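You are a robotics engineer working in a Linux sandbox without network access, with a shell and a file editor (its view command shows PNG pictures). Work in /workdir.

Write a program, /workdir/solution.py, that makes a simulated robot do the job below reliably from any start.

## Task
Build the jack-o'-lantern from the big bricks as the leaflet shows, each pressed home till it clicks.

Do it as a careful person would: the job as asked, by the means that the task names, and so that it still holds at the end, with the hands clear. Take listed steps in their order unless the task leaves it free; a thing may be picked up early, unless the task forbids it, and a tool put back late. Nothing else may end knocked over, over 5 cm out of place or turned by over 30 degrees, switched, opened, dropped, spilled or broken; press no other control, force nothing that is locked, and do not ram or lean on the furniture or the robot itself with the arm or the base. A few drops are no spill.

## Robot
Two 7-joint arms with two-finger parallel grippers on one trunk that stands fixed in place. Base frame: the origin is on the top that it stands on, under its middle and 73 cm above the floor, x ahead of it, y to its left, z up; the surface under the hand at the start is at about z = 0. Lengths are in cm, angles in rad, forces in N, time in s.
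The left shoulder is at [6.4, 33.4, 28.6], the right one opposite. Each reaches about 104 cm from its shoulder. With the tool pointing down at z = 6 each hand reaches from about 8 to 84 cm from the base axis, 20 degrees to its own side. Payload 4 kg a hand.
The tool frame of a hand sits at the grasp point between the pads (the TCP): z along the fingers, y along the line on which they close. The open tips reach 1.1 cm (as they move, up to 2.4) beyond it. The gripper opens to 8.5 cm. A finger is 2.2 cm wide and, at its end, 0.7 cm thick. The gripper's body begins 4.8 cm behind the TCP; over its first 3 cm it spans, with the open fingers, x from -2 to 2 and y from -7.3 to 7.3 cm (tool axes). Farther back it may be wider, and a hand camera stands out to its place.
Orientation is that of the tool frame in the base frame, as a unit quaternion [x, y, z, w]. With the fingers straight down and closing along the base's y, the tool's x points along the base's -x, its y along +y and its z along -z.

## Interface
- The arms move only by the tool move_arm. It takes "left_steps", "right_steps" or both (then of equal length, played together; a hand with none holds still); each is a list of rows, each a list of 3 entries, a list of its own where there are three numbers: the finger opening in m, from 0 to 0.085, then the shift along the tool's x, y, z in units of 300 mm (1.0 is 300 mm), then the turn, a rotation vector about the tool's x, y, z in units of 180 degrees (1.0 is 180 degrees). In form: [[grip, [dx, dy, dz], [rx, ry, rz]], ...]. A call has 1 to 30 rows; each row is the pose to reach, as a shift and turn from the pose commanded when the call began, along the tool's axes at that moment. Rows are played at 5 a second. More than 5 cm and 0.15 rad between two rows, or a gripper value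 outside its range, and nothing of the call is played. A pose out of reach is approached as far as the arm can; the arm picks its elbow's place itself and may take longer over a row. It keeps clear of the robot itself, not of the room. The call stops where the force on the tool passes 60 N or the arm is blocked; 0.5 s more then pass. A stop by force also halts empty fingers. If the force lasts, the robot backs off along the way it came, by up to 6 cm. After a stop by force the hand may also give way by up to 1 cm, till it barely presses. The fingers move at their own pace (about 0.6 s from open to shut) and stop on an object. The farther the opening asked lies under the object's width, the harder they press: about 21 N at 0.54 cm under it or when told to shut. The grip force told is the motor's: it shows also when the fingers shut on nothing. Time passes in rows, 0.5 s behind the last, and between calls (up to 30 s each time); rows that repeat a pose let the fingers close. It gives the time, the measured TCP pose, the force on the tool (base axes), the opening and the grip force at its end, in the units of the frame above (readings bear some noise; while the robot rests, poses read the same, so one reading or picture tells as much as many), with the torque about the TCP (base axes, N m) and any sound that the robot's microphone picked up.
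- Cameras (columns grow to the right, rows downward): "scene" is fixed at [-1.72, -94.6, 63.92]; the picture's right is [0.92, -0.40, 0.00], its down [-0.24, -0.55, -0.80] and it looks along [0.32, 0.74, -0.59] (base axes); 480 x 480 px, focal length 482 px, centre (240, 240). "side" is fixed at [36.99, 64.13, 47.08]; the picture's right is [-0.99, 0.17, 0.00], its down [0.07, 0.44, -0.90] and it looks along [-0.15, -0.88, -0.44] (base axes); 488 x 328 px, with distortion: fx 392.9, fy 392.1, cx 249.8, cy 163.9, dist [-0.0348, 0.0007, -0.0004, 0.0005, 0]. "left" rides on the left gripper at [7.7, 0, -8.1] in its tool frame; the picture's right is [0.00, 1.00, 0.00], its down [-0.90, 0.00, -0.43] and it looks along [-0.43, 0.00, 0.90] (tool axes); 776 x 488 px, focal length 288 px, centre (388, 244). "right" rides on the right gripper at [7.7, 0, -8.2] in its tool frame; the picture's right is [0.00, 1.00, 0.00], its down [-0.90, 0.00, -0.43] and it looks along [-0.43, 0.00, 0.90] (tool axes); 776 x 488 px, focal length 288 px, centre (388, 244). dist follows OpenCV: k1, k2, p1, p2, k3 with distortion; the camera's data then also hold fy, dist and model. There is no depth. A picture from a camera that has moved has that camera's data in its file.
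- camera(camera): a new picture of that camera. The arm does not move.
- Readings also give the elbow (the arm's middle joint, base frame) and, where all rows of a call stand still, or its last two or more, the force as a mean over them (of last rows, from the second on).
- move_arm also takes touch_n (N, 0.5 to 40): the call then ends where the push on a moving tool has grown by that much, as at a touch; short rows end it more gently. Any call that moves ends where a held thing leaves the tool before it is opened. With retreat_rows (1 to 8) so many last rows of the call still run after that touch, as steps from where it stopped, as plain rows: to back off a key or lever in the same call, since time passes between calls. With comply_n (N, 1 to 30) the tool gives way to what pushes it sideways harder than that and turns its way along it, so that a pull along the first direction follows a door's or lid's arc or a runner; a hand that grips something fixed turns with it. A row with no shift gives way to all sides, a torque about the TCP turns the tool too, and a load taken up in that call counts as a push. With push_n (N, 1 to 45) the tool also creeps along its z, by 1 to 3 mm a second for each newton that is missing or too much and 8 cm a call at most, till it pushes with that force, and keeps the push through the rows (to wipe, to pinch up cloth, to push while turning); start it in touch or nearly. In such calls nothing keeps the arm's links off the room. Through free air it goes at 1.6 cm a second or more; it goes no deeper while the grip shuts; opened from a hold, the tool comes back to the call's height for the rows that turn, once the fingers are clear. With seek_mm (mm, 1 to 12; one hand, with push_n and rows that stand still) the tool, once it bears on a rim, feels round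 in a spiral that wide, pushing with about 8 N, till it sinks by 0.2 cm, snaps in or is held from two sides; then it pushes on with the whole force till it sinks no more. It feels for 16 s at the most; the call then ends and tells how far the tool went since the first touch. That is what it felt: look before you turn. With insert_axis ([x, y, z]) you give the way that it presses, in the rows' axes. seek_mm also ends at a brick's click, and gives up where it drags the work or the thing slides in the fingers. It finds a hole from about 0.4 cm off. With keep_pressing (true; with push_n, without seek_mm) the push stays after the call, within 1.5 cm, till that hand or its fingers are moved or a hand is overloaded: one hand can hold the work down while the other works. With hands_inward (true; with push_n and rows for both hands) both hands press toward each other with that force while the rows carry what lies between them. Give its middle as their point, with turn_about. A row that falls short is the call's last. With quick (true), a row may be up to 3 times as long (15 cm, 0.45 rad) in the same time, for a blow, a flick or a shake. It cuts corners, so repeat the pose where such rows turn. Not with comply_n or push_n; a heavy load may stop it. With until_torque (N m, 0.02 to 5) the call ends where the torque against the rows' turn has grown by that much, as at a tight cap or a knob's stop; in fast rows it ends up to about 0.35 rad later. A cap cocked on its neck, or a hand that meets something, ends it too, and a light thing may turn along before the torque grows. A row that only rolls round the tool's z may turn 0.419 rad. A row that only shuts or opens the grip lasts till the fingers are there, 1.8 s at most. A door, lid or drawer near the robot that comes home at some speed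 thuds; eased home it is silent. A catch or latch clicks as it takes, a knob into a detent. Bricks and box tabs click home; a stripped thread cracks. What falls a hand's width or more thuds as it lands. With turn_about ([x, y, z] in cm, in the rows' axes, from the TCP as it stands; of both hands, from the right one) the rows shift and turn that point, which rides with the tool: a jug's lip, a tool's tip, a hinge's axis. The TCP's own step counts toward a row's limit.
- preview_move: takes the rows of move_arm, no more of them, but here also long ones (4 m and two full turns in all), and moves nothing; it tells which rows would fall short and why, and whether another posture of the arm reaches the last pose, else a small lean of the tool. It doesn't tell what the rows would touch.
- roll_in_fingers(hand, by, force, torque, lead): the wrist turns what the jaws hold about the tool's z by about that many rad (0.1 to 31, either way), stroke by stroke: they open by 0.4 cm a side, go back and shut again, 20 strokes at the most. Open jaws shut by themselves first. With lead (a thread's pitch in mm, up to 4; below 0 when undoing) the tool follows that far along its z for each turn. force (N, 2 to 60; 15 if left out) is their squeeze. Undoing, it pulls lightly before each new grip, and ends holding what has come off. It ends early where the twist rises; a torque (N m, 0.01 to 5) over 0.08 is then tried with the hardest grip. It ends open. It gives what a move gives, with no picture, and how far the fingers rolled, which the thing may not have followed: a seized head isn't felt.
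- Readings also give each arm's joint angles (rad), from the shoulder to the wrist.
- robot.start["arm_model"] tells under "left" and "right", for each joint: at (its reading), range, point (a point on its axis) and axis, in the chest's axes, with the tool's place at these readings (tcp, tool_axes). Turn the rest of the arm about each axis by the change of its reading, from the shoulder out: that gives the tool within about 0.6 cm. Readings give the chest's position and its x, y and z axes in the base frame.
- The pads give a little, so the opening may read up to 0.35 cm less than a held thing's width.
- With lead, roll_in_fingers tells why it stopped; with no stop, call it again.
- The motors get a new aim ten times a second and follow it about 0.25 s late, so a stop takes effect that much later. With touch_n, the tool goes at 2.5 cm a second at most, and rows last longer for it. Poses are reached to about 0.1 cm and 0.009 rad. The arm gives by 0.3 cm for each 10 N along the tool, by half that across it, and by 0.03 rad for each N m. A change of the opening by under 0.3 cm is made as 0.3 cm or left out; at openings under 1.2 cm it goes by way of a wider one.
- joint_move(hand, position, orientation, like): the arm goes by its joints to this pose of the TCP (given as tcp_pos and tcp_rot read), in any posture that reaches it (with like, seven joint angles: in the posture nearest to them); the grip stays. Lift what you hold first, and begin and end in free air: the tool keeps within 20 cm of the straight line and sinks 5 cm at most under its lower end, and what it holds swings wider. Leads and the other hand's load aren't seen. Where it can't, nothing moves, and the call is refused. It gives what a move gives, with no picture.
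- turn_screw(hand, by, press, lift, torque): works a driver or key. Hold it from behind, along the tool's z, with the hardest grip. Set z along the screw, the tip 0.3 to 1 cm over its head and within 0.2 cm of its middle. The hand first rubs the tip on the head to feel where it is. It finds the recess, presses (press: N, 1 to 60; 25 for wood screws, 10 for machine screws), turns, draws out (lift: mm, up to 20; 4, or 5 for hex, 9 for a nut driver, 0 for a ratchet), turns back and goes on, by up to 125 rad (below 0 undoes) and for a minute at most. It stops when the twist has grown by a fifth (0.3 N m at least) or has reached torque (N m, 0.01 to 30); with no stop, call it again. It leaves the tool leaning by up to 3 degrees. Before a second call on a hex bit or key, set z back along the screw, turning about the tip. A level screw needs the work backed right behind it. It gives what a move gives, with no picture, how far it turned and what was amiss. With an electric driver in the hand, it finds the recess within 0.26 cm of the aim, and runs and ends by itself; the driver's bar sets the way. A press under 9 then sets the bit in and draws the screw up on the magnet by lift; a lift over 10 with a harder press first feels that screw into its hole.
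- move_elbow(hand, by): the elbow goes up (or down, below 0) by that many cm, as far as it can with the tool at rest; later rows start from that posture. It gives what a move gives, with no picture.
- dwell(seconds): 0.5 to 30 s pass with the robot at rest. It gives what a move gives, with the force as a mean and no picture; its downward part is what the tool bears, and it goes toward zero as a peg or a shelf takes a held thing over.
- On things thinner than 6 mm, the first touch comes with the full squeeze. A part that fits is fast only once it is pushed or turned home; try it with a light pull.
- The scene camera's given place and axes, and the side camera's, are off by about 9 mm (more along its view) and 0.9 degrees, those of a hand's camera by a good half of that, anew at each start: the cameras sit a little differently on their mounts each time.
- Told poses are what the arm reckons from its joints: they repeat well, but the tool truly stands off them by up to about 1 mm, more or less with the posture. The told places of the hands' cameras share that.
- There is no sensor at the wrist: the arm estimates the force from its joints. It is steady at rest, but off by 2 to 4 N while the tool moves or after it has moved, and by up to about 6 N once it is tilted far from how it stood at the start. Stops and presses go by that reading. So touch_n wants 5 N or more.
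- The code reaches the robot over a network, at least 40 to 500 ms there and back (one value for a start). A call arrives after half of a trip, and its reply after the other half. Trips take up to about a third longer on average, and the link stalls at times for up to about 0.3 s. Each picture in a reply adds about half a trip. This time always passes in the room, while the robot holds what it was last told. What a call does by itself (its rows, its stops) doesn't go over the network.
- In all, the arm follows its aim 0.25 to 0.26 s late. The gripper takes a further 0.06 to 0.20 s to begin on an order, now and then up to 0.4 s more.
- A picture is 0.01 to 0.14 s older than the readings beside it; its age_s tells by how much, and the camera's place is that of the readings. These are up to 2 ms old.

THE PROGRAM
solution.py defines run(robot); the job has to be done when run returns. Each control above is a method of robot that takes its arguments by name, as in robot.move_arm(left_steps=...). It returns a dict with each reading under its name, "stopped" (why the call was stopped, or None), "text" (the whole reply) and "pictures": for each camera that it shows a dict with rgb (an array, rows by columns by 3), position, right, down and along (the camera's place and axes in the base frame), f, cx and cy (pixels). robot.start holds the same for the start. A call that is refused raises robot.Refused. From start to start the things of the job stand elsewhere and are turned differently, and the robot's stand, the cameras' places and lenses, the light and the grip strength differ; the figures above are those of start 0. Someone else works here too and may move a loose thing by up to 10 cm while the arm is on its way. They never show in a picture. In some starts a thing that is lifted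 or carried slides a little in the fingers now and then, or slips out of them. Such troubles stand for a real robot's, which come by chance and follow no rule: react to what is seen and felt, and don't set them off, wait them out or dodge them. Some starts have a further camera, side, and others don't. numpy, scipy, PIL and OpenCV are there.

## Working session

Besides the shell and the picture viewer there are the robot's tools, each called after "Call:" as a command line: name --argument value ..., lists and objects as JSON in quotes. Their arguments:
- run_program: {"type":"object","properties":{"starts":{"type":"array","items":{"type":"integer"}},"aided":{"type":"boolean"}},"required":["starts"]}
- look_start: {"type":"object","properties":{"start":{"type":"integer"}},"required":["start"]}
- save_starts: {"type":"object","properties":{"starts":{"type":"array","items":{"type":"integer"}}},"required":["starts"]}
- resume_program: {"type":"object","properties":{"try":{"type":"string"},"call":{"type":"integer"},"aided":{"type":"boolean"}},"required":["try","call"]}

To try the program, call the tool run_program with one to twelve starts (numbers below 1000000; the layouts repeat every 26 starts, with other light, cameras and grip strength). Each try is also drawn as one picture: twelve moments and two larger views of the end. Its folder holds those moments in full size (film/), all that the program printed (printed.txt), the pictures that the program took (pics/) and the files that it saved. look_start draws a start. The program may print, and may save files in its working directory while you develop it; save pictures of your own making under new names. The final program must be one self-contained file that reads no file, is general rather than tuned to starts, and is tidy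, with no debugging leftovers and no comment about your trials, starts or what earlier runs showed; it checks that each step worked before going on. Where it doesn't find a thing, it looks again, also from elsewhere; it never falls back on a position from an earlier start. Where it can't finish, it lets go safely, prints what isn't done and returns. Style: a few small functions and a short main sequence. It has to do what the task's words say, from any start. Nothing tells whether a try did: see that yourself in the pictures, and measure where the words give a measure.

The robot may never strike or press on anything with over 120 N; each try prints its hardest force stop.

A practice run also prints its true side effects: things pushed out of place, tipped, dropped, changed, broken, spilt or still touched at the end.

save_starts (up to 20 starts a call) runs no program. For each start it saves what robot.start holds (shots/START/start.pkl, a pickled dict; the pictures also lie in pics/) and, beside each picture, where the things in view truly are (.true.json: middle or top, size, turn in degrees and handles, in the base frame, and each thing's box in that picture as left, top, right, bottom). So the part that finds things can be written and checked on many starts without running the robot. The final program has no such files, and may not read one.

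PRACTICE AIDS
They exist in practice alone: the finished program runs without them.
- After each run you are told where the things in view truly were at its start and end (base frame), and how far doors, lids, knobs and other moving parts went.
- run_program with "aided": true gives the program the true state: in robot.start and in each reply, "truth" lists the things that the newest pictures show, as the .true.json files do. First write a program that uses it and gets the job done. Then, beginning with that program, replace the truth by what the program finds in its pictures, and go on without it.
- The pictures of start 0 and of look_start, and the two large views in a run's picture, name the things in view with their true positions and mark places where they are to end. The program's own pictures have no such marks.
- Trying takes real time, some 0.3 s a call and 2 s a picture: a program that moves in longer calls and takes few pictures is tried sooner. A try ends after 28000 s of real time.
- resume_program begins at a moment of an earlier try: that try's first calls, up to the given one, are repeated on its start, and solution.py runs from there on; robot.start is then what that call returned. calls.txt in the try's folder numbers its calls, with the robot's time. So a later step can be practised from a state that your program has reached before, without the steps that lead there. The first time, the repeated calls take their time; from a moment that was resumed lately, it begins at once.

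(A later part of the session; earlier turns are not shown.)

Call:
run_program --starts '[0,14,13,3]'

```text
start 0: the program crashed; ended at 19 s after 8 calls; force stops 0; side effects: none; picture: runs/021_start0/film.png
truly, at the start (base frame, cm): green base plate middle [31.0, -23.6, 1.4], turned -89.0 degrees; orange two-by-three brick middle [41.5, -49.2, 2.1], turned -165.0 degrees; orange two-by-three brick middle [20.0, -48.6, 2.1], turned 137.0 degrees; orange two-by-two brick middle [19.7, -54.7, 2.1], turned 11.0 degrees; black two-by-four brick middle [45.1, -3.3, 2.1], turned -41.0 degrees; orange two-by-two brick middle [44.9, -37.0, 2.1], turned -45.0 degrees; orange two-by-three brick middle [21.1, -16.5, 2.1], turned 133.0 degrees; yellow two-by-two brick middle [46.7, -30.7, 2.1], turned -16.0 degrees; orange two-by-three brick middle [27.0, -50.7, 2.1], turned 167.0 degrees; orange one-by-two brick middle [30.3, 5.8, 2.1], turned 6.0 degrees; black two-by-two brick middle [32.9, -6.4, 2.1], turned 58.0 degrees; orange two-by-two brick middle [47.6, -51.3, 2.1], turned 120.0 degrees; black two-by-two brick middle [23.6, -1.3, 2.1], turned 69.0 degrees; orange one-by-two brick middle [18.2, -1.6, 2.1], turned 46.0 degrees; orange two-by-two sloped brick middle [20.7, -8.8, 2.1], turned 180.0 degrees; orange two-by-four brick middle [46.3, 13.2, 2.1], turned 81.0 degrees
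truly, at the end (base frame, cm): green base plate middle [31.0, -23.6, 1.4], turned -89.0 degrees; orange two-by-three brick middle [41.5, -49.2, 2.1], turned -165.0 degrees; orange two-by-three brick middle [20.0, -48.6, 2.1], turned 137.0 degrees; orange two-by-two brick middle [19.7, -54.7, 2.1], turned 11.0 degrees; black two-by-four brick middle [45.1, -3.3, 2.1], turned -41.0 degrees; orange two-by-two brick middle [44.9, -37.0, 2.1], turned -45.0 degrees; orange two-by-three brick middle [21.1, -16.5, 2.1], turned 133.0 degrees; yellow two-by-two brick middle [46.7, -30.7, 2.1], turned -16.0 degrees; orange two-by-three brick middle [27.0, -50.7, 2.1], turned 167.0 degrees; orange one-by-two brick middle [30.3, 5.8, 2.1], turned 6.0 degrees; black two-by-two brick middle [32.9, -6.4, 2.1], turned 58.0 degrees; orange two-by-two brick middle [47.6, -51.3, 2.1], turned 120.0 degrees; black two-by-two brick middle [23.6, -1.3, 2.1], turned 69.0 degrees; orange one-by-two brick middle [18.2, -1.6, 2.1], turned 46.0 degrees; orange two-by-two sloped brick middle [20.7, -8.8, 2.1], turned 180.0 degrees; orange two-by-four brick middle [46.3, 13.2, 2.1], turned 81.0 degrees
Traceback (most recent call last):
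  File "solution.py", line 1403, in run
    def run(robot): _run(Spy(robot))
                    ~~~~^^^^^^^^^^^^
  File "solution.py", line 1349, in run
    job.get_ready()
    ~~~~~~~~~~~~~^^
  File "solution.py", line 1084, in get_ready
    pictures = [(arm, view) for arm in self.arms for view in self.overview(arm)]
                                                             ~~~~~~~~~~~~~^^^^^
  File "solution.py", line 1044, in overview
    yield arm.look()
          ~~~~~~~~^^
  File "solution.py", line 416, in look
    picture = self.read(self.robot.camera(camera=self.side))["pictures"][self.side]
              ~~~~~~~~~^^^^^^^^^^^^^^^^^^^^^^^^^^^^^^^^^^^^^
  File "solution.py", line 346, in read
    turn = Rotation.from_quat(reply[f"{self.side}_tcp_rot"]).as_rotvec(degrees=True)
                              ~~~~~^^^^^^^^^^^^^^^^^^^^^^^^
KeyError: 'left_tcp_rot'

start 14: the program crashed; ended at 18 s after 8 calls; force stops 0; side effects: none; picture: runs/021_start14/film.png
truly, at the start (base frame, cm): green base plate middle [11.8, 16.0, 1.3], turned -88.0 degrees; orange two-by-three brick middle [11.7, -8.9, 1.8], turned 171.0 degrees; orange two-by-three brick middle [40.5, -13.4, 2.1], turned 48.0 degrees; orange two-by-two brick middle [14.1, -1.1, 2.1], turned -54.0 degrees; black two-by-four brick middle [32.2, 8.9, 2.1], turned -173.0 degrees; orange two-by-two brick middle [39.2, 14.9, 2.1], turned 48.0 degrees; orange two-by-three brick middle [17.1, 50.7, 2.1], turned 106.0 degrees; yellow two-by-two brick middle [41.1, 23.5, 2.1], turned -139.0 degrees; orange two-by-three brick middle [33.3, -12.7, 2.1], turned -34.0 degrees; orange one-by-two brick middle [15.5, 41.1, 2.1], turned -23.0 degrees; black two-by-two brick middle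 [19.1, 36.3, 2.1], turned 35.0 degrees; orange two-by-two brick middle [20.3, -9.6, 2.1], turned -24.0 degrees; black two-by-two brick middle [28.8, 67.3, 2.1], turned 23.0 degrees; orange one-by-two brick middle [19.0, 64.7, 2.1], turned -68.0 degrees; orange two-by-two sloped brick middle [16.7, 30.1, 2.1], turned 27.0 degrees; orange two-by-four brick middle [42.2, 45.7, 2.1], turned -103.0 degrees
truly, at the end (base frame, cm): green base plate middle [11.8, 16.0, 1.3], turned -88.0 degrees; orange two-by-three brick middle [11.7, -8.9, 1.8], turned 171.0 degrees; orange two-by-three brick middle [40.5, -13.4, 2.1], turned 48.0 degrees; orange two-by-two brick middle [14.1, -1.1, 2.1], turned -54.0 degrees; black two-by-four brick middle [32.2, 8.9, 2.1], turned -173.0 degrees; orange two-by-two brick middle [39.2, 14.9, 2.1], turned 48.0 degrees; orange two-by-three brick middle [17.1, 50.7, 2.1], turned 106.0 degrees; yellow two-by-two brick middle [41.1, 23.5, 2.1], turned -139.0 degrees; orange two-by-three brick middle [33.3, -12.7, 2.1], turned -34.0 degrees; orange one-by-two brick middle [15.5, 41.1, 2.1], turned -23.0 degrees; black two-by-two brick middle [19.1, 36.3, 2.1], turned 35.0 degrees; orange two-by-two brick middle [20.3, -9.6, 2.1], turned -24.0 degrees; black two-by-two brick middle [28.8, 67.3, 2.1], turned 23.0 degrees; orange one-by-two brick middle [19.0, 64.7, 2.1], turned -68.0 degrees; orange two-by-two sloped brick middle [16.7, 30.1, 2.1], turned 27.0 degrees; orange two-by-four brick middle [42.2, 45.7, 2.1], turned -103.0 degrees
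Traceback (most recent call last):
  File "solution.py", line 1403, in run
    def run(robot): _run(Spy(robot))
                    ~~~~^^^^^^^^^^^^
  File "solution.py", line 1349, in run
    job.get_ready()
    ~~~~~~~~~~~~~^^
  File "solution.py", line 1084, in get_ready
    pictures = [(arm, view) for arm in self.arms for view in self.overview(arm)]
                                                             ~~~~~~~~~~~~~^^^^^
  File "solution.py", line 1044, in overview
    yield arm.look()
          ~~~~~~~~^^
  File "solution.py", line 416, in look
    picture = self.read(self.robot.camera(camera=self.side))["pictures"][self.side]
              ~~~~~~~~~^^^^^^^^^^^^^^^^^^^^^^^^^^^^^^^^^^^^^
  File "solution.py", line 346, in read
    turn = Rotation.from_quat(reply[f"{self.side}_tcp_rot"]).as_rotvec(degrees=True)
                              ~~~~~^^^^^^^^^^^^^^^^^^^^^^^^
KeyError: 'left_tcp_rot'

start 13: the program crashed; ended at 21 s after 8 calls; force stops 0; side effects: none; picture: runs/021_start13/film.png
truly, at the start (base frame, cm): green base plate middle [24.2, -1.5, 1.4], turned 102.0 degrees; orange two-by-three brick middle [27.0, -39.9, 2.1], turned 113.0 degrees; orange two-by-three brick middle [35.1, -37.0, 2.1], turned -139.0 degrees; orange two-by-two brick middle [29.5, -25.6, 2.1], turned -175.0 degrees; black two-by-four brick middle [41.9, 12.0, 2.1], turned 140.0 degrees; orange two-by-two brick middle [38.6, -1.6, 2.1], turned 81.0 degrees; orange two-by-three brick middle [14.5, 26.1, 2.1], turned 65.0 degrees; yellow two-by-two brick middle [40.5, 4.8, 2.1], turned 40.0 degrees; orange two-by-three brick middle [16.5, -25.3, 2.1], turned -127.0 degrees; orange one-by-two brick middle [12.0, 43.4, 1.7], turned 10.0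 degrees; black two-by-two brick middle [14.9, 37.4, 2.1], turned -35.0 degrees; orange two-by-two brick middle [35.8, -30.4, 2.1], turned -87.0 degrees; black two-by-two brick middle [18.6, 15.8, 2.1], turned -57.0 degrees; orange one-by-two brick middle [10.7, 12.6, 0.8], turned -73.0 degrees; orange two-by-two sloped brick middle [29.4, 36.9, 2.1], turned -170.0 degrees; orange two-by-four brick middle [36.1, 43.2, 2.1], turned -62.0 degrees
truly, at the end (base frame, cm): green base plate middle [24.2, -1.5, 1.4], turned 102.0 degrees; orange two-by-three brick middle [27.0, -39.9, 2.1], turned 113.0 degrees; orange two-by-three brick middle [35.1, -37.0, 2.1], turned -139.0 degrees; orange two-by-two brick middle [29.5, -25.6, 2.1], turned -175.0 degrees; black two-by-four brick middle [41.9, 12.0, 2.1], turned 140.0 degrees; orange two-by-two brick middle [38.6, -1.6, 2.1], turned 81.0 degrees; orange two-by-three brick middle [14.5, 26.1, 2.1], turned 65.0 degrees; yellow two-by-two brick middle [40.5, 4.8, 2.1], turned 40.0 degrees; orange two-by-three brick middle [16.5, -25.3, 2.1], turned -127.0 degrees; orange one-by-two brick middle [12.0, 43.4, 1.7], turned 10.0 degrees; black two-by-two brick middle [14.9, 37.4, 2.1], turned -35.0 degrees; orange two-by-two brick middle [35.8, -30.4, 2.1], turned -87.0 degrees; black two-by-two brick middle [18.6, 15.8, 2.1], turned -57.0 degrees; orange one-by-two brick middle [10.7, 12.6, 0.8], turned -73.0 degrees; orange two-by-two sloped brick middle [29.4, 36.9, 2.1], turned -170.0 degrees; orange two-by-four brick middle [36.1, 43.2, 2.1], turned -62.0 degrees
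Traceback (most recent call last):
  File "solution.py", line 1403, in run
    def run(robot): _run(Spy(robot))
                    ~~~~^^^^^^^^^^^^
  File "solution.py", line 1349, in run
    job.get_ready()
    ~~~~~~~~~~~~~^^
  File "solution.py", line 1084, in get_ready
    pictures = [(arm, view) for arm in self.arms for view in self.overview(arm)]
                                                             ~~~~~~~~~~~~~^^^^^
  File "solution.py", line 1044, in overview
    yield arm.look()
          ~~~~~~~~^^
  File "solution.py", line 416, in look
    picture = self.read(self.robot.camera(camera=self.side))["pictures"][self.side]
              ~~~~~~~~~^^^^^^^^^^^^^^^^^^^^^^^^^^^^^^^^^^^^^
  File "solution.py", line 346, in read
    turn = Rotation.from_quat(reply[f"{self.side}_tcp_rot"]).as_rotvec(degrees=True)
                              ~~~~~^^^^^^^^^^^^^^^^^^^^^^^^
KeyError: 'left_tcp_rot'

start 3: the program crashed; ended at 20 s after 8 calls; force stops 0; side effects: none; picture: runs/021_start3/film.png
truly, at the start (base frame, cm): green base plate middle [18.5, -39.3, 1.4], turned -89.0 degrees; orange two-by-three brick middle [23.5, -21.0, 2.1], turned -162.0 degrees; orange two-by-three brick middle [35.1, -59.5, 2.1], turned -83.0 degrees; orange two-by-two brick middle [38.5, -65.4, 2.1], turned -105.0 degrees; black two-by-four brick middle [35.5, -12.5, 2.1], turned -134.0 degrees; orange two-by-two brick middle [41.5, -48.2, 2.1], turned -155.0 degrees; orange two-by-three brick middle [24.4, -12.4, 2.1], turned -92.0 degrees; yellow two-by-two brick middle [38.6, -25.6, 2.1], turned 143.0 degrees; orange two-by-three brick middle [41.4, -59.0, 2.1], turned -40.0 degrees; orange one-by-two brick middle [14.3, -14.3, 2.1], turned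 115.0 degrees; black two-by-two brick middle [11.8, -4.9, 1.7], turned -179.0 degrees; orange two-by-two brick middle [27.2, -35.8, 2.1], turned 78.0 degrees; black two-by-two brick middle [11.9, 3.8, 1.8], turned -140.0 degrees; orange one-by-two brick middle [14.4, 12.2, 2.1], turned 51.0 degrees; orange two-by-two sloped brick middle [42.6, 7.8, 2.1], turned 141.0 degrees; orange two-by-four brick middle [33.7, 15.6, 2.1], turned 44.0 degrees
truly, at the end (base frame, cm): green base plate middle [18.5, -39.3, 1.4], turned -89.0 degrees; orange two-by-three brick middle [23.5, -21.0, 2.1], turned -162.0 degrees; orange two-by-three brick middle [35.1, -59.5, 2.1], turned -83.0 degrees; orange two-by-two brick middle [38.5, -65.4, 2.1], turned -105.0 degrees; black two-by-four brick middle [35.5, -12.5, 2.1], turned -134.0 degrees; orange two-by-two brick middle [41.5, -48.2, 2.1], turned -155.0 degrees; orange two-by-three brick middle [24.4, -12.4, 2.1], turned -92.0 degrees; yellow two-by-two brick middle [38.6, -25.6, 2.1], turned 143.0 degrees; orange two-by-three brick middle [41.4, -59.0, 2.1], turned -40.0 degrees; orange one-by-two brick middle [14.3, -14.3, 2.1], turned 115.0 degrees; black two-by-two brick middle [11.8, -4.9, 1.7], turned -179.0 degrees; orange two-by-two brick middle [27.2, -35.8, 2.1], turned 78.0 degrees; black two-by-two brick middle [11.9, 3.8, 1.8], turned -140.0 degrees; orange one-by-two brick middle [14.4, 12.2, 2.1], turned 51.0 degrees; orange two-by-two sloped brick middle [42.6, 7.8, 2.1], turned 141.0 degrees; orange two-by-four brick middle [33.7, 15.6, 2.1], turned 44.0 degrees
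Traceback (most recent call last):
  File "solution.py", line 1403, in run
    def run(robot): _run(Spy(robot))
                    ~~~~^^^^^^^^^^^^
  File "solution.py", line 1349, in run
    job.get_ready()
    ~~~~~~~~~~~~~^^
  File "solution.py", line 1084, in get_ready
    pictures = [(arm, view) for arm in self.arms for view in self.overview(arm)]
                                                             ~~~~~~~~~~~~~^^^^^
  File "solution.py", line 1044, in overview
    yield arm.look()
          ~~~~~~~~^^
  File "solution.py", line 416, in look
    picture = self.read(self.robot.camera(camera=self.side))["pictures"][self.side]
              ~~~~~~~~~^^^^^^^^^^^^^^^^^^^^^^^^^^^^^^^^^^^^^
  File "solution.py", line 346, in read
    turn = Rotation.from_quat(reply[f"{self.side}_tcp_rot"]).as_rotvec(degrees=True)
                              ~~~~~^^^^^^^^^^^^^^^^^^^^^^^^
KeyError: 'left_tcp_rot'
```

```bash
cd /workdir; ls; wc -l src/*; cat mk.sh; cat src/a_shapes.py; cat src/c_arm.py
```

```text
col.py
cropm.py
dbg.py
dv.py
exp.py
exp2.py
lib_dev.py
mk.sh
mont.py
off.py
pics
runs
shots
solution.py
src
start0
t1.py
t10.py
t11.py
t12.py
t13.py
t14.py
t15.py
t16.py
t2.py
t3.py
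t4.py
t5.py
t6.py
t7.py
t8.py
t9.py
tmp
tools_montage.py
tools_truth.py
  148 src/a_shapes.py
  115 src/b_vision.py
  215 src/c_arm.py
  290 src/d_room.py
  243 src/e_plan.py
  346 src/f_job.py
 1357 total
#!/bin/bash
cd /workdir && cat src/[a-f]_*.py dbg.py $1 > solution.py && python -c "import ast;ast.parse(open('solution.py').read())" && wc -l solution.py
"""Builds the leaflet's jack-o'-lantern from the big bricks, guided by the two hand cameras.

Lengths are in cm, angles in degrees, poses are 4x4 matrices in the base frame.
"""
import contextlib
import itertools
from collections import namedtuple

import cv2
import numpy as np
from scipy.optimize import least_squares
from scipy.spatial import ConvexHull, cKDTree
from scipy.spatial.transform import Rotation

PITCH, BRICK, PLATE = 1.6, 1.92, 0.64
STUD_HEIGHT, STUD_RADIUS, HOLE_RADIUS = 0.43, 0.47, 0.28
MAT_TOP = 0.9
AROUND = np.array([(np.cos(t), np.sin(t), 0) for t in np.arange(8) * np.pi / 4])


# ---------------------------------------------------------------- poses

def pose(xyz=(0, 0, 0), turn=(0, 0, 0)):
    """The pose with this position and this rotation vector."""
    T = np.eye(4)
    T[:3, :3] = Rotation.from_rotvec(np.array(turn, float), degrees=True).as_matrix()
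    T[:3, 3] = xyz
    return T


def turn_of(T):
    return Rotation.from_matrix(T[:3, :3]).as_rotvec(degrees=True)


def twist_of(T):
    return np.concatenate([T[:3, 3], turn_of(T)])


def near(a, b, distance, angle):
    off = twist_of(inv(a) @ b)
    return norm(off[:3]) < distance and norm(off[3:]) < angle


def moved(T, points):
    return points @ T[:3, :3].T + T[:3, 3]


def heading(vector):
    return np.degrees(np.arctan2(vector[1], vector[0]))


def lean_of(T):
    """How far the pose's z axis is off the vertical."""
    return np.degrees(np.arccos(np.clip(T[2, 2], -1, 1)))


def wrapped(angle):
    return (angle + 180) % 360 - 180


def lattice(*axes):
    return np.stack(np.meshgrid(*axes, indexing="ij"), -1).reshape(-1, len(axes))


inv, norm = np.linalg.inv, np.linalg.norm


# ---------------------------------------------------------------- parts

class Shape:
    """A convex prism along y with studs; its origin is the middle of its underside."""

    def __init__(self, name, colour, cols, rows, height, top="studs"):
        self.name, self.colour, self.height, self.top = name, colour, height, top
        self.half = a, b = cols * PITCH / 2 - 0.02, rows * PITCH / 2 - 0.02
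        crest = [(a, 0.7), (0, height)] if top == "slope" else [(a, height)]
        profile = [(-a, 0), (a, 0), *crest, (-a, height)]
        near, far = (np.array([(x, y, z) for x, z in profile]) for y in (-b, b))
        self.planes = np.unique(ConvexHull([*near, *far]).equations.round(6), axis=0)
        stud_cols = {"studs": cols, "slope": 1, "smooth": 0}[top]
        self.studs = [np.array([(i - (cols - 1) / 2) * PITCH, (j - (rows - 1) / 2) * PITCH, height + STUD_HEIGHT])
                      for i in range(stud_cols) for j in range(rows)]
        self.outline = np.vstack([near, far, *(stud + STUD_RADIUS * AROUND for stud in self.studs)])
        self.middle, self.extent = np.array([0, 0, height / 2]), np.array([a, b, height / 2])
        self.turns = 1 if top == "slope" else 4 if cols == rows else 2

        # Edge samples: point, direction, and whether it lies on the rim of a stud's hole.
        samples = []
        for p, q in [*zip(near, far), *zip(near, np.roll(near, 1, 0)), *zip(far, np.roll(far, 1, 0))]:
            count = max(1, round(norm(q - p) / 0.3))
            samples += [(*(p + (q - p) * (k + 0.5) / count), *(q - p) / norm(q - p), 0) for k in range(count)]
        samples += [(*(stud + HOLE_RADIUS * r), -r[1], r[0], 0, 1) for stud in self.studs for r in AROUND]
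        self.edges = np.array(samples)


Body = namedtuple("Body", "shape pose")

BASE = Shape("base plate", "green", 10, 6, PLATE)
ORANGE_1, ORANGE_2, ORANGE_3, ORANGE_4 = (Shape(f"orange 2x{n}", "orange", n, 2, BRICK) for n in (1, 2, 3, 4))
BLACK_2, BLACK_4 = (Shape(f"black 2x{n}", "black", n, 2, BRICK) for n in (2, 4))
YELLOW = Shape("yellow 2x2", "yellow", 2, 2, BRICK)
SLOPE = Shape("orange slope", "orange", 2, 2, BRICK, "slope")
LEAF = Shape("green 2x3 plate", "green", 3, 2, PLATE)
STALK = Shape("brown 2x2", "brown", 2, 2, BRICK)
TILE = Shape("brown tile", "brown", 2, 2, PLATE, "smooth")

# The leaflet, step by step: each part with its middle, in studs from the middle of the base plate.
COURSES = [
    [(ORANGE_3, -1.5), (ORANGE_3, 1.5)],
    [(BLACK_4, 0), (ORANGE_2, -3), (ORANGE_2, 3)],
    [(YELLOW, 0), (ORANGE_3, -2.5), (ORANGE_3, 2.5)],
    [(ORANGE_2, 0), (BLACK_2, -2), (BLACK_2, 2), (ORANGE_1, -3.5), (ORANGE_1, 3.5)],
    [(ORANGE_4, 0), (SLOPE, -3), (SLOPE, 3)],
    [(LEAF, -0.5)],
    [(STALK, 0)],
    [(TILE, 0)],
]
LEVELS = PLATE + np.cumsum([0] + [course[0][0].height for course in COURSES])
SEATS = [Body(shape, pose((at * PITCH, 0, level), (0, 0, 180 * (shape is SLOPE and at < 0))))
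         for course, level in zip(COURSES, LEVELS) for shape, at in course]
KINDS = list(dict.fromkeys(seat.shape for seat in SEATS))


def placed(bodies, T):
    return [Body(shape, T @ at) for shape, at in bodies]


def middle_of(body):
    return moved(body.pose, body.shape.middle)


def edge_points(bodies):
    return np.vstack([np.empty((0, 3))] + [moved(at, shape.edges[:, :3]) for shape, at in bodies])


def hidden(points, eye, solids):
    """Which points are hidden from the eye by any of the solids, each given as (planes, pose)."""
    out = np.zeros(len(points), bool)
    for planes, T in solids:
        back = inv(T)
        local = moved(back, points)
        height = local @ planes[:, :3].T + planes[:, 3] + 0.015
        rate = (moved(back, eye) - local) @ planes[:, :3].T + 1e-12
        cross = -height / rate
        enter = np.where(rate < 0, cross, 0).max(1).clip(0)
        leave = np.where(rate > 0, cross, 1).min(1)
        out |= enter < leave
    return out


# ---------------------------------------------------------------- hands and arms

UPPER_ARM, FOREARM, HAND = 42.1, 31.4, 31.0
DOWN = pose(turn=(180, 0, 0))
WIDE, SPARE, SQUEEZE, APPROACH = 8.5, 1.1, 1.2, 5.5
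GIVE = 0.06  # cm for each N along the tool
MARGINS = np.array([0.1, 0.1, 0.2, 0.2, 0.4, 0.4, 0.5, 0.5, 0.5, 0.8, 0.8])


class Blocked(Exception):
    """A move or a step did not go as planned; the job may go on in another way."""


class Stuck(Exception):
    """The job cannot go on."""


def tip_depth(opening):
    """How far the fingertips reach beyond the TCP."""
    return np.interp(opening, (0, 2, 3.2, 4.6, 5.7, 7, WIDE), (2.42, 2.42, 2.34, 2.14, 1.9, 1.58, 1.1))


def hand_boxes(opening):
    """Boxes (low corner, high corner) round the hand: tips, fingers and links in pairs, then palm, wrist, camera."""
    y, tip = opening / 2, tip_depth(opening)
    pairs = [(1.1, y + 0.8, tip - 1.2, tip), (1.2, y + 1.8, tip - 4, tip - 1.2),
             (2, y + 3.2, tip - 6, tip - 4), (2, 5.3 + y / 2, -8.5, tip - 6)]
    boxes = [((-x, min(s * y, s * out), back), (x, max(s * y, s * out), front))
             for x, out, back, front in pairs for s in (-1, 1)]
    return np.array(boxes + [((-2, -4.7, -8.5), (2, 4.7, -4.8)), ((-5.6, -4.7, -35), (4.7, 4.7, -8)),
                             ((0, -3.5, -18), (9.7, 3.5, -8))])


def box_planes(box):
    return np.column_stack([np.vstack([-np.eye(3), np.eye(3)]), np.concatenate([box[0], -box[1]])])


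def box_corners(boxes):
    return np.array([list(itertools.product(*zip(*box))) for box in boxes])


def gaps(tcp, boxes, points):
    """The distance from each of the hand's boxes to the nearest point."""
    local = moved(inv(tcp), points[norm(points[:, :2] - tcp[:2, 3], axis=1) < 32])
    outside = np.maximum(boxes[:, :1] - local, local - boxes[:, 1:]).clip(0)
    return norm(outside, axis=2).min(1, initial=99)


def tool_at(xyz, yaw, tilt=(0, 0, 0)):
    """The tool pointing down with its camera toward yaw, then tilted."""
    return pose(xyz, tilt) @ pose(turn=(0, 0, yaw)) @ DOWN


def yaw_and_tilt(tcp):
    axis = np.cross(tcp[:3, 2], (0, 0, 1))
    tilt = axis / max(norm(axis), 1e-9) * (180 - lean_of(tcp))
    return heading((pose(turn=-tilt) @ tcp)[:3, 0]), tilt


def raised(T, height):
    return pose((0, 0, height)) @ T


def backed(tcp, distance):
    return tcp @ pose((0, 0, -distance))


class Arm:
    def __init__(self, robot, side):
        self.robot, self.side, self.sign = robot, side, 1 if side == "left" else -1
        self.shoulder = np.add(robot.start["chest position"], robot.start["arm_model"][side]["point"][1])
        self.posts = [np.zeros(2)] + [np.array(model["point"][0][:2]) for model in robot.start["arm_model"].values()]
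        self.mount = np.eye(4)
        self.grip = WIDE
        self.load = None
        self.sure = self.clicked = False
        self.read(robot.start)
        self.aim = self.tcp

    def read(self, reply):
        turn = Rotation.from_quat(reply[f"{self.side}_tcp_rot"]).as_rotvec(degrees=True)
        self.tcp = pose(reply[f"{self.side}_tcp_pos"], turn)
        self.opening = reply[f"{self.side}_gripper_width"]
        self.force = -np.dot(reply[f"{self.side}_ft_force"], self.tcp[:3, 2])
        self.clicked |= "click" in reply["text"]
        self.wrist_roll = -self.sign * np.degrees(reply[f"{self.side}_joint angles"][6])
        return reply

    def rows(self, path):
        back = inv(self.aim)
        return [[self.grip / 100, list(twist[:3] / 30), list(twist[3:] / 180)]
                for twist in (twist_of(back @ T) for T in path)]

    def play(self, path, **options):
        """Plays one row for each pose. Rows count from the commanded pose, round which the measured one scatters."""
        reply = self.read(self.robot.move_arm(**{f"{self.side}_steps": self.rows(path)}, **options))
        off = twist_of(inv(path[-1]) @ self.tcp)
        self.aim = path[-1] @ pose(0.3 * off[:3], 0.3 * off[3:]) if near(path[-1], self.tcp, 0.15, 1) else self.tcp
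        return reply

    def steps(self, path, stride=4.5):
        """The path in steps that are short enough for one row each."""
        out = []
        for a, b in zip([self.aim, *path], path):
            shift, turn = b[:3, 3] - a[:3, 3], turn_of(b @ inv(a))
            count = int(max(norm(shift) / stride, norm(turn) / 8)) + 1
            for part in np.arange(1, count + 1) / count:
                out.append(pose(turn=turn * part) @ a)
                out[-1][:3, 3] = a[:3, 3] + shift * part
        return out

    def follow(self, path, stride=4.5):
        """Moves along a path through free air."""
        steps = self.steps(path, stride)
        while steps:
            chunk = list(itertools.takewhile(lambda T: norm(turn_of(inv(self.tcp) @ T)) < 170, steps[:28]))
            reply = self.play(chunk)
            steps = steps[len(chunk):]
            if not reply["stopped"] and not near(self.tcp, chunk[-1], 0.3, 1.5):
                reply = self.play(self.steps(chunk[-1:])[:28])
            if reply["stopped"] or not near(self.tcp, chunk[-1], 1, 3):
                raise Blocked(f"the {self.side} hand did not get through: {reply['stopped'] or 'out of reach'}")

    def feel(self, goal, force=5):
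        """Moves slowly to the goal; tells whether a touch ended the move."""
        return bool(self.play(self.steps([goal], 0.25), touch_n=force)["stopped"])

    def jaws(self, opening):
        self.grip = float(np.clip(opening, 0, WIDE))
        self.read(self.robot.move_arm(**{f"{self.side}_steps": self.rows([self.aim])}))

    def push(self, force):
        self.play([self.aim] * 4, push_n=force)
        self.aim = backed(self.tcp, -GIVE * max(self.force, 0))

    def reaches(self, path):
        steps = self.steps(path)
        picks = np.linspace(len(steps) - 1, 0, min(len(steps), 30)).round().astype(int)[::-1]
        reply = self.robot.preview_move(**{f"{self.side}_steps": self.rows([steps[k] for k in picks])})
        return "fall short" not in reply["text"]

    def boxes(self):
        """The boxes round the hand and round what it holds."""
        if self.load is None:
            return hand_boxes(self.opening)
        outline = moved(self.load.pose, self.load.shape.outline)
        return np.array([*hand_boxes(self.opening), (outline.min(0), outline.max(0))])

    def look(self):
        """Takes a picture; what the hand holds is found in it again and then masked like the fingers."""
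        picture = self.read(self.robot.camera(camera=self.side))["pictures"][self.side]
        view = View(picture, self.mount, [(box_planes(box), self.tcp) for box in hand_boxes(self.opening)[:-2]])
        if self.load:
            self.find_load(view)
            view.blockers.append((self.load.shape.planes, self.tcp @ self.load.pose))
        return view

    def lost_load(self):
        return self.opening < self.grip + SQUEEZE / 2

    def find_load(self, view):
        shape, hold = self.load
        across = abs(hold[1, :3]) > 0.7
        leeway = [*np.where(across, 0.1, 0.3), *np.where(across, 4, 0.7)]
        best = None
        for x, z, pitch in itertools.product((0, 0.5, -0.5), (0, 0.5, -0.5, 1), (0, 12, -12, 25, -25)):
            guess = self.tcp @ pose((x, 0, z + 1.8), (0, pitch, 0)) @ pose((0, 0, -1.8)) @ hold
            result = fit([Body(shape, np.eye(4))], guess, [view], leeway)
            if best is None or result.found - result.missing > best.found - best.missing + 8:
                best = result
            if best.share > 0.8:
                break
        self.sure = best.share > 0.45
        log('  hold', twist_of(inv(self.tcp @ hold) @ best.pose).round(2), round(best.share, 2), best.found, self.opening) #dbg
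        if self.sure:
            self.load = Body(shape, inv(self.tcp) @ best.pose)

    def span(self, tcp):
        """From the shoulder to the wrist."""
        return backed(tcp, HAND)[:3, 3] - self.shoulder

    def strain(self, tcp):
        """0 for an easy posture, up to about 1 near the joints' limits, infinite beyond them."""
        span, z = self.span(tcp), tcp[:3, 2]
        length = norm(span)
        if not 26.5 < length < 72.3:
            return np.inf
        up = np.array([0, 0, 1]) - span * span[2] / length ** 2
        out = (UPPER_ARM ** 2 - FOREARM ** 2 + length ** 2) / (2 * length)
        forearm = (span * (1 - out / length) - up / norm(up) * np.sqrt(UPPER_ARM ** 2 - out ** 2)) / FOREARM
        bend = np.degrees(np.arccos(forearm @ z))
        outward = forearm - z * (forearm @ z)
        roll = abs(heading(outward @ tcp[:3, :2]))
        if not 10 < bend < 110 or roll > 160 or np.cross(span, (0, 0, 1)) @ np.cross(z, forearm) < 0:
            return np.inf
        return max(0, (32 - length) / 6, (length - 67) / 5, (26 - bend) / 16, (bend - 95) / 15, (roll - 125) / 35)

    def sweep(self, goal):
        """Poses from here to the goal that turn the way the wrist can and swing wide of the robot's posts."""
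        ends = []
        for tcp, roll in ((self.tcp, self.wrist_roll), (goal, 0)):
            yaw, tilt = yaw_and_tilt(tcp)
            near = heading(self.span(tcp)) + roll
            ends.append(np.array([*tcp[:3, 3], *tilt, near + wrapped(yaw - near)]))
        change = ends[1] - ends[0]
        count = int(max(norm(change[:3]) / 3.5, norm(change[3:]) / 7.5)) + 1
        path = [tool_at(state[:3], state[6], state[3:6]) for state in np.linspace(*ends, count + 1)]
        for post, back, radius in [(post, 8, 20) for post in self.posts] + [(self.shoulder[:2], HAND, 31)]:
            offsets = [backed(tcp, back)[:2, 3] - post for tcp in path]
            for k, offset in enumerate(offsets):
                least = min(radius, norm(offsets[0]) + 2 * k, norm(offsets[-1]) + 2 * (count - k))
                path[k][:2, 3] += offset * max(0, least / norm(offset) - 1)
        return path
```

```bash
cd /workdir; cat src/f_job.py; cat dbg.py
```

```text
# ---------------------------------------------------------------- the job

NUDGES = [(0, 0), (-0.06, 0), (0.06, 0), (0, 0.06), (0, -0.06), (-0.12, 0), (0.12, 0), (0, 0)]


class Job:
    def __init__(self, robot):
        self.arms = [Arm(robot, side) for side in ("left", "right")]
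        self.active = self.arms[0]
        self.room = None

    # Moving and looking

    def move(self, arm, goal):
        self.active = arm
        arm.follow(route(arm, self.room, goal) if self.room else arm.sweep(goal))

    def park(self, arm):
        goal = tool_at((20, 68 * arm.sign, 28), 60 * arm.sign)
        if norm(arm.tcp[:3, 3] - goal[:3, 3]) > 3:
            self.move(arm, goal)

    def go(self, arm, goal):
        """Takes one hand to a pose, with the other one out of its way."""
        self.park(self.arms[arm.side == "left"])
        self.move(arm, goal)

    def overview(self, arm):
        for y in (64, 50, 36, 22, 8):
            self.go(arm, tool_at((32, y * arm.sign, 24), 90 * arm.sign))
            yield arm.look()

    def views_of(self, arm, point, count):
        """Pictures of a point from sides that differ as much as possible."""
        places = most_different(list(viewpoints(arm, self.room, point, (13, 20))), arm.tcp, count)
        for tcp in sorted(places, key=lambda T: wrapped(yaw_and_tilt(T)[0] - heading(arm.span(T)))):
            arm.grip = arm.grip if arm.load else WIDE
            self.go(arm, tcp)
            yield arm.look()

    def look_at(self, point, count):
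        arm = min(self.arms, key=lambda arm: (not arm.load, abs(norm(point[:2] - arm.shoulder[:2]) - 40)))
        for view in self.views_of(arm, np.append(point[:2], MAT_TOP), count):
            self.room.update(view)

    def search(self, shape):
        """Looks over the table, patch by patch, until a part of this kind is found."""
        (near_edge, low), (far_edge, high) = self.room.mat
        patches = lattice(np.linspace(near_edge - 6, far_edge - 4, 3), np.linspace(low, high, 6))
        for patch in sorted(patches, key=lambda patch: norm(patch - self.active.tcp[:2, 3])):
            self.look_at(patch, 2)
            if self.room.parts(shape):
                return
        raise Stuck(f"no {shape.name} was found")

    def calibrate(self, arm):
        views = list(self.views_of(arm, self.room.site()[:3, 3], 6))
        for _ in range(2):
            mount = camera_mount(self.room, views)
            if mount is not None:
                arm.mount = mount
            for view in views:
                view.remount(arm.mount)
        return views

    def get_ready(self):
        """Finds the mat and the base plate, calibrates the cameras on the plate, then finds the parts."""
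        for arm in self.arms:
            arm.follow([raised(arm.tcp, 34 - arm.tcp[2, 3])])
            arm.follow(arm.sweep(tool_at((26, 60 * arm.sign, 34), 60 * arm.sign)))
        pictures = [(arm, view) for arm in self.arms for view in self.overview(arm)]
        views = [view for _, view in pictures]
        room = Room(views, self.arms[0].posts)
        for view in views:
            room.update(view, shapes=[BASE])
        self.room = room
        close_views = [view for arm in self.arms[::-1] for view in self.calibrate(arm)]
        for arm, view in pictures:
            view.remount(arm.mount)
        self.room = Room(views, self.arms[0].posts)
        for view in views + close_views:
            self.room.update(view)
        log('found', [f"{b.shape.name} {middle_of(b).round(1)} {lean_of(b.pose):.0f}" for b, _ in self.room.sightings], self.room.mat.ravel()) #dbg

    # Taking and putting down

    def fetch(self, choose):
        """Takes a part by the chosen plan once a close look has confirmed that plan. Without a plan it does nothing."""
        plan = choose()
        for _ in range(8):
            if plan is None:
                return None
            arm = plan.arm
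            arm.grip = plan.width + SPARE
            self.go(arm, backed(plan.tcp, APPROACH))
            view = arm.look()
            self.room.forget(plan.part)
            self.room.update(view, middle_of(plan.part))
            self.room.recognise(view, plan.part)
            if not any(overlap(part, plan.part) for part in self.room.parts()):
                raise Blocked(f"the {plan.part.shape.name} is no longer where it was")
            seen, plan = plan, choose()
            if plan and plan.arm is arm and plan.width == seen.width and near(plan.tcp, seen.tcp, 1.5, 20):
                self.take(plan)
                return plan
        raise Blocked("no way to take a part was confirmed")

    def take(self, plan):
        arm = plan.arm
        log('take', plan.part.shape.name, middle_of(plan.part).round(1), arm.side, 'move' if plan.goal is not None else '', f'tilt {180 - lean_of(plan.tcp):.0f} lean {lean_of(plan.part.pose):.0f} cost {plan.cost:.1f}') #dbg
        arm.follow([backed(plan.tcp, 3.5)])
        if arm.feel(plan.tcp, 8):
            raise Blocked("a finger touched something")
        arm.jaws(plan.width - SQUEEZE)
        self.room.forget(plan.part)
        if abs(arm.opening - plan.width) > 0.4:
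            raise Blocked(f"the jaws did not close on the {plan.part.shape.name}")
        arm.load = Body(plan.part.shape, plan.hold)
        arm.follow([raised(arm.tcp, 3)], 1.5)
        arm.look()

    def let_go(self, arm):
        arm.jaws(arm.opening + 0.9)
        arm.load = None
        arm.follow([backed(arm.tcp, 4)], 1.5)

    def set_down(self, arm, place):
        """Lowers the held part to this pose, or until it touches, and leaves it there."""
        self.go(arm, raised(place @ inv(arm.load.pose), 2.5))
        arm.look()
        touched = arm.feel(raised(off_ground(self.room, place @ inv(arm.load.pose), arm.opening), -0.05))
        log('  set down', (arm.tcp @ arm.load.pose)[:3, 3].round(2), round(lean_of(place)), touched) #dbg
        self.room.note(Body(arm.load.shape, place), 1)
        self.let_go(arm)

    def put_away(self, arm):
        shape, hold = arm.load
        part = Body(shape, arm.tcp @ hold)
        end = setting_down(arm, self.room, part, hold, arm.opening, free_spots(self.room, part),
                           next_holds(self.arms, self.room, shape))
        if end is None:
            raise Stuck(f"there is no room to put the {shape.name} down")
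        self.set_down(arm, end[1] @ hold)

    def moving_plan(self, parts, keep_clear=()):
        for part in sorted(parts, key=lambda part: norm(middle_of(part) - self.active.tcp[:3, 3])):
            plans = moving_plans(self.arms, self.room, part, keep_clear)
            if plans:
                return min(plans, key=lambda plan: plan.cost)
        return None

    def clear(self, in_the_way, keep_clear=()):
        """Moves away those of the parts in the way that can be taken."""
        for _ in range(len(in_the_way()) + 2):
            plan = self.fetch(lambda: self.moving_plan(in_the_way(), keep_clear))
            if plan is None:
                return
            self.set_down(plan.arm, plan.goal @ plan.hold)

    # The site

    def drag_plate(self, shift):
        for share in (1, 0.6, 0.3):
            plan = min(dragging_plans(self.arms, self.room, shift * share), key=lambda plan: plan.cost, default=None)
            if plan:
                break
        else:
            raise Stuck("the base plate is out of reach")
        arm = plan.arm
        log('drag', shift, share, arm.side, plan.tcp[:3, 3].round(1), f'tilt {180 - lean_of(plan.tcp):.0f} cost {plan.cost:.1f}') #dbg
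        arm.grip = plan.width
        self.go(arm, backed(plan.tcp, APPROACH))
        arm.follow([raised(plan.tcp, 1.5)])
        if not arm.feel(raised(plan.tcp, -2)):
            raise Blocked("the fingertips missed the base plate")
        log('  touch', arm.tcp[:3, 3].round(2), arm.force) #dbg
        start = raised(arm.tcp, -0.3)
        arm.play(arm.steps([start, pose(shift * share) @ start], 1.2)[:30])
        log('  dragged', arm.tcp[:3, 3].round(2), arm.force) #dbg
        arm.follow([raised(arm.tcp, 5)], 1.5)
        self.room.set_site(pose(shift * share) @ levelled(self.room.site()), 0)
        self.look_at(self.room.site()[:3, 3], 2)

    def crowding(self):
        """The parts near the site that the hand could not take from beside the finished wall."""
        room = self.room
        return [part for part in room.parts() if norm(middle_of(part) - room.site()[:3, 3]) < 15
                and not any(building_plans(room, part, next_holds(self.arms, room, part.shape),
                                           SEATS[:max(k for k, seat in enumerate(SEATS) if seat.shape is part.shape)]))]

    def prepare_site(self):
        room = self.room
        for _ in range(5):
            log('site', room.site()[:3, 3].round(1), round(heading(room.site()[:3, 0])), round(lean_of(room.site()), 1)) #dbg
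            if good_site(self.arms, room, room.site(), 0):
                return self.clear(self.crowding)
            shift = plate_shift(self.arms, room)
            area = swept(room.site(), shift)
            self.clear(lambda: lying_on(room, area), [area])
            self.drag_plate(shift)
        raise Stuck("the base plate could not be brought to a good place")

    # Building

    def plan_for(self, seat):
        """The best plan toward filling a seat: with a part as it lies, else by moving it, else by moving its neighbours."""
        room = self.room
        parts, holds = room.parts(seat.shape), list(seat_holds(self.arms, room, room.site(), seat))
        plans = [plan for part in parts for plan in building_plans(room, part, holds)]
        if plans:
            return min(plans, key=lambda plan: plan.cost)
        around = [middle_of(part) + radius * AROUND for part in parts for radius in (3, 6)]
        return self.moving_plan(parts) or parts and self.moving_plan(lying_on(room, np.vstack(around)), around) or None

    def line_up(self, arm, seat):
        """Finds the held part and the structure in one picture; returns the tool pose that would seat the part."""
        room, view = self.room, arm.look()
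        if not arm.sure:
            raise Blocked(f"the {seat.shape.name} is not seen in the fingers")
        guesses = [levelled(room.site()) @ pose(PITCH * way) for way in (np.zeros(3), *AROUND[::2])]
        best = max((fit(room.group(), guess, [view], (1, 1, 0.15, 0.4, 0.4, 5)) for guess in guesses),
                   key=lambda result: result.found - result.missing)
        log('  site', twist_of(inv(levelled(room.site())) @ best.pose).round(2), round(best.share, 2), best.found) #dbg
        if best.share < 0.6:
            raise Blocked("the structure is not where it was")
        room.set_site(best.pose)
        return best.pose @ seat.pose @ inv(arm.load.pose)

    def bring(self, plan, seat):
        """Carries the part to just over its seat, coming down a little away from its neighbours."""
        arm, room = plan.arm, self.room
        self.go(arm, raised(room.site() @ seat.pose @ inv(plan.hold), 3.6))
        goal = self.line_up(arm, seat)
        if not near(plan.hold, arm.load.pose, 0.5, 6):
            raise Blocked(f"the {seat.shape.name} has slid in the fingers")
        beside = [other.pose[0, 3] for other in room.built if other.pose[2, 3] == seat.pose[2, 3]]
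        away = pose(0.2 * room.site()[:3, 0] * (np.sign(seat.pose[0, 3] - beside[0]) if beside else 0))
        arm.follow([away @ raised(goal, 3)])
        if arm.feel(away @ raised(goal, 0.8)):
            raise Blocked("something is in the way over the seat")

    def sink(self, arm, seat):
        """Sets the part onto the studs; where it rests on their tops, lifts it and tries a little to one side."""
        for nudge in NUDGES:
            goal = self.line_up(arm, seat) @ pose((*nudge, 0))
            arm.play([raised(goal, height) for height in (0.65, 0.65, *np.arange(0.58, -0.15, -0.08))])
            log('  down', nudge, twist_of(inv(goal) @ arm.tcp).round(2), round(arm.force, 1), arm.clicked) #dbg
            for force in (11, 16):
                if not arm.clicked and (force < 12 or arm.tcp[2, 3] < goal[2, 3] + 0.2):
                    arm.push(force)
                    log('  push', force, twist_of(inv(goal) @ arm.tcp).round(2), round(arm.force, 1), arm.clicked) #dbg
            if arm.clicked or arm.tcp[2, 3] < goal[2, 3] + 0.2:
                return
            arm.follow([raised(goal, 0.9)], 0.3)
        raise Blocked(f"the {seat.shape.name} did not go onto the studs")

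    def press(self, arm, seat, hold):
        """Presses on the part with the fingertips, harder and harder, until it clicks."""
        top = self.room.site() @ seat.pose @ inv(hold)
        top[2, 3] = moved(self.room.site() @ seat.pose, seat.shape.outline)[:, 2].max() + tip_depth(0.9)
        arm.jaws(0.9)
        arm.follow([raised(top, 0.8)])
        for force in (12, 22, 30, 38, 45, 45):
            if not arm.clicked:
                arm.push(force)
                log('  press', force, twist_of(inv(top) @ arm.tcp).round(2), round(arm.force, 1), arm.clicked) #dbg
        arm.follow([raised(top, 3)], 1.5)

    def add(self, seat):
        for _ in range(12):
            plan = self.fetch(lambda: self.plan_for(seat))
            if plan is None:
                self.search(seat.shape)
            elif plan.goal is not None:
                self.set_down(plan.arm, plan.goal @ plan.hold)
            else:
                break
        else:
            raise Stuck(f"no {seat.shape.name} could be taken")
        arm = plan.arm
        self.bring(plan, seat)
        arm.clicked = False
        self.sink(arm, seat)
        self.let_go(arm)
        if not arm.clicked:
            self.press(arm, seat, plan.hold)
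        if not arm.clicked:
            raise Stuck(f"the {seat.shape.name} did not click")
        self.room.built.append(seat)
        log('BUILT', len(self.room.built)) #dbg

    # Trouble

    def back_off(self):
        """Frees the hand that was last at work."""
        arm = self.active
        if arm.load and arm.lost_load():
            arm.load = None
        if not arm.load:
            arm.jaws(arm.opening + 0.9)
        arm.play(arm.steps([raised(backed(arm.tcp, 3), 2)], 1.5))

    def insist(self, step, *arguments):
        """Tries a step; after a mishap, looks at the place anew, empties the hand and tries again."""
        trouble = None
        for _ in range(8):
            try:
                if trouble:
                    spot = self.active.tcp[:3, 3]
                    self.back_off()
                    self.room.set_site(self.room.site(), 0)
                    self.look_at(spot, 2)
                    for arm in self.arms:
                        if arm.load:
                            self.put_away(arm)
                return step(*arguments)
            except Blocked as blocked:
                trouble = blocked
                log('TROUBLE', trouble, self.active.tcp[:3, 3].round(1)) #dbg
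        raise Stuck(trouble)

    def withdraw(self):
        """Leaves both hands empty and clear of the work."""
        with contextlib.suppress(Blocked, Stuck):
            self.back_off()
            if self.active.load:
                self.put_away(self.active)
        for arm in self.arms:
            with contextlib.suppress(Blocked):
                self.park(arm)


def run(robot):
    job = Job(robot)
    try:
        job.get_ready()
        job.insist(job.prepare_site)
        for seat in SEATS:
            job.insist(job.add, seat)
        print("Done: all parts are in place and have clicked home.")
    except (Blocked, Stuck) as trouble:
        left = SEATS[len(job.room.built) if job.room else 0:]
        print(f"Not done, as {trouble}. Still to be built: {', '.join(seat.shape.name for seat in left)}.")
    job.withdraw()

# ---- dev only
import pickle, os, glob
np.set_printoptions(suppress=True, linewidth=200)
SH = {s.name: s for s in [BASE, *KINDS]}
CALLS = [0]; JOB = []; STATES = {}; CLOCK = [0]
LOG = open('log.txt', 'w', buffering=1)
def log(*a): print(f'[{CALLS[0]}]', *a, file=LOG)
def state(job):
    r = job.room
    return dict(arms=[(a.mount, a.grip, a.load and (a.load.shape.name, a.load.pose), a.tcp, a.opening) for a in job.arms],
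                room=r and (r.mat, [(b.shape.name, b.pose, q) for b, q in r.sightings], len(r.built), r.bearing))
def restore(job, st):
    global find_mat
    for a, (m, g, l, tcp, op) in zip(job.arms, st['arms']):
        a.mount, a.grip, a.load, a.tcp, a.opening = m, g, l and Body(SH[l[0]], l[1]), tcp, op
    if st['room']:
        mat, S, n, bearing = st['room']
        old = find_mat; find_mat = lambda v: mat; job.room = Room([], job.arms[0].posts); find_mat = old
        job.room.sightings = [Sighting(Body(SH[k], P), q) for k, P, q in S]; job.room.built = SEATS[:n]; job.room.bearing = bearing
class Spy:
    def __init__(s, robot): s.r = robot; s.start = robot.start; s.Refused = robot.Refused
    def __getattr__(s, name):
        def call(**k):
            if JOB:
                with open('states.pkl', 'ab') as f: pickle.dump((CALLS[0], name, state(JOB[-1])), f)
            CALLS[0] += 1
            r = getattr(s.r, name)(**k)
            if r.get('stopped') and not k.get('touch_n'): log('STOPPED', r['stopped'])
            for l in r['text'].split('\n'):
                if l.startswith('heard') and l != 'heard: click': log('HEARD', l)
            return r
        return call
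def states(run):
    out = {}
    with open(f'/workdir/runs/{run}/states.pkl', 'rb') as f:
        try:
            while True:
                n, name, st = pickle.load(f); st['next'] = name; out[n] = st
        except EOFError: return out
_init = Job.__init__
def init(self, robot):
    _init(self, robot); JOB.append(self)
Job.__init__ = init
_run = run
def run(robot): _run(Spy(robot))
def resume(robot, name, call):
    robot = Spy(robot); start = robot.start
    robot.start = {**pickle.load(open('/workdir/shots/0/start.pkl', 'rb')), **start}
    job = Job(robot); restore(job, states(name)[call]); CALLS[0] = call
    for a in job.arms: a.read(start); a.aim = a.tcp
    return job
```

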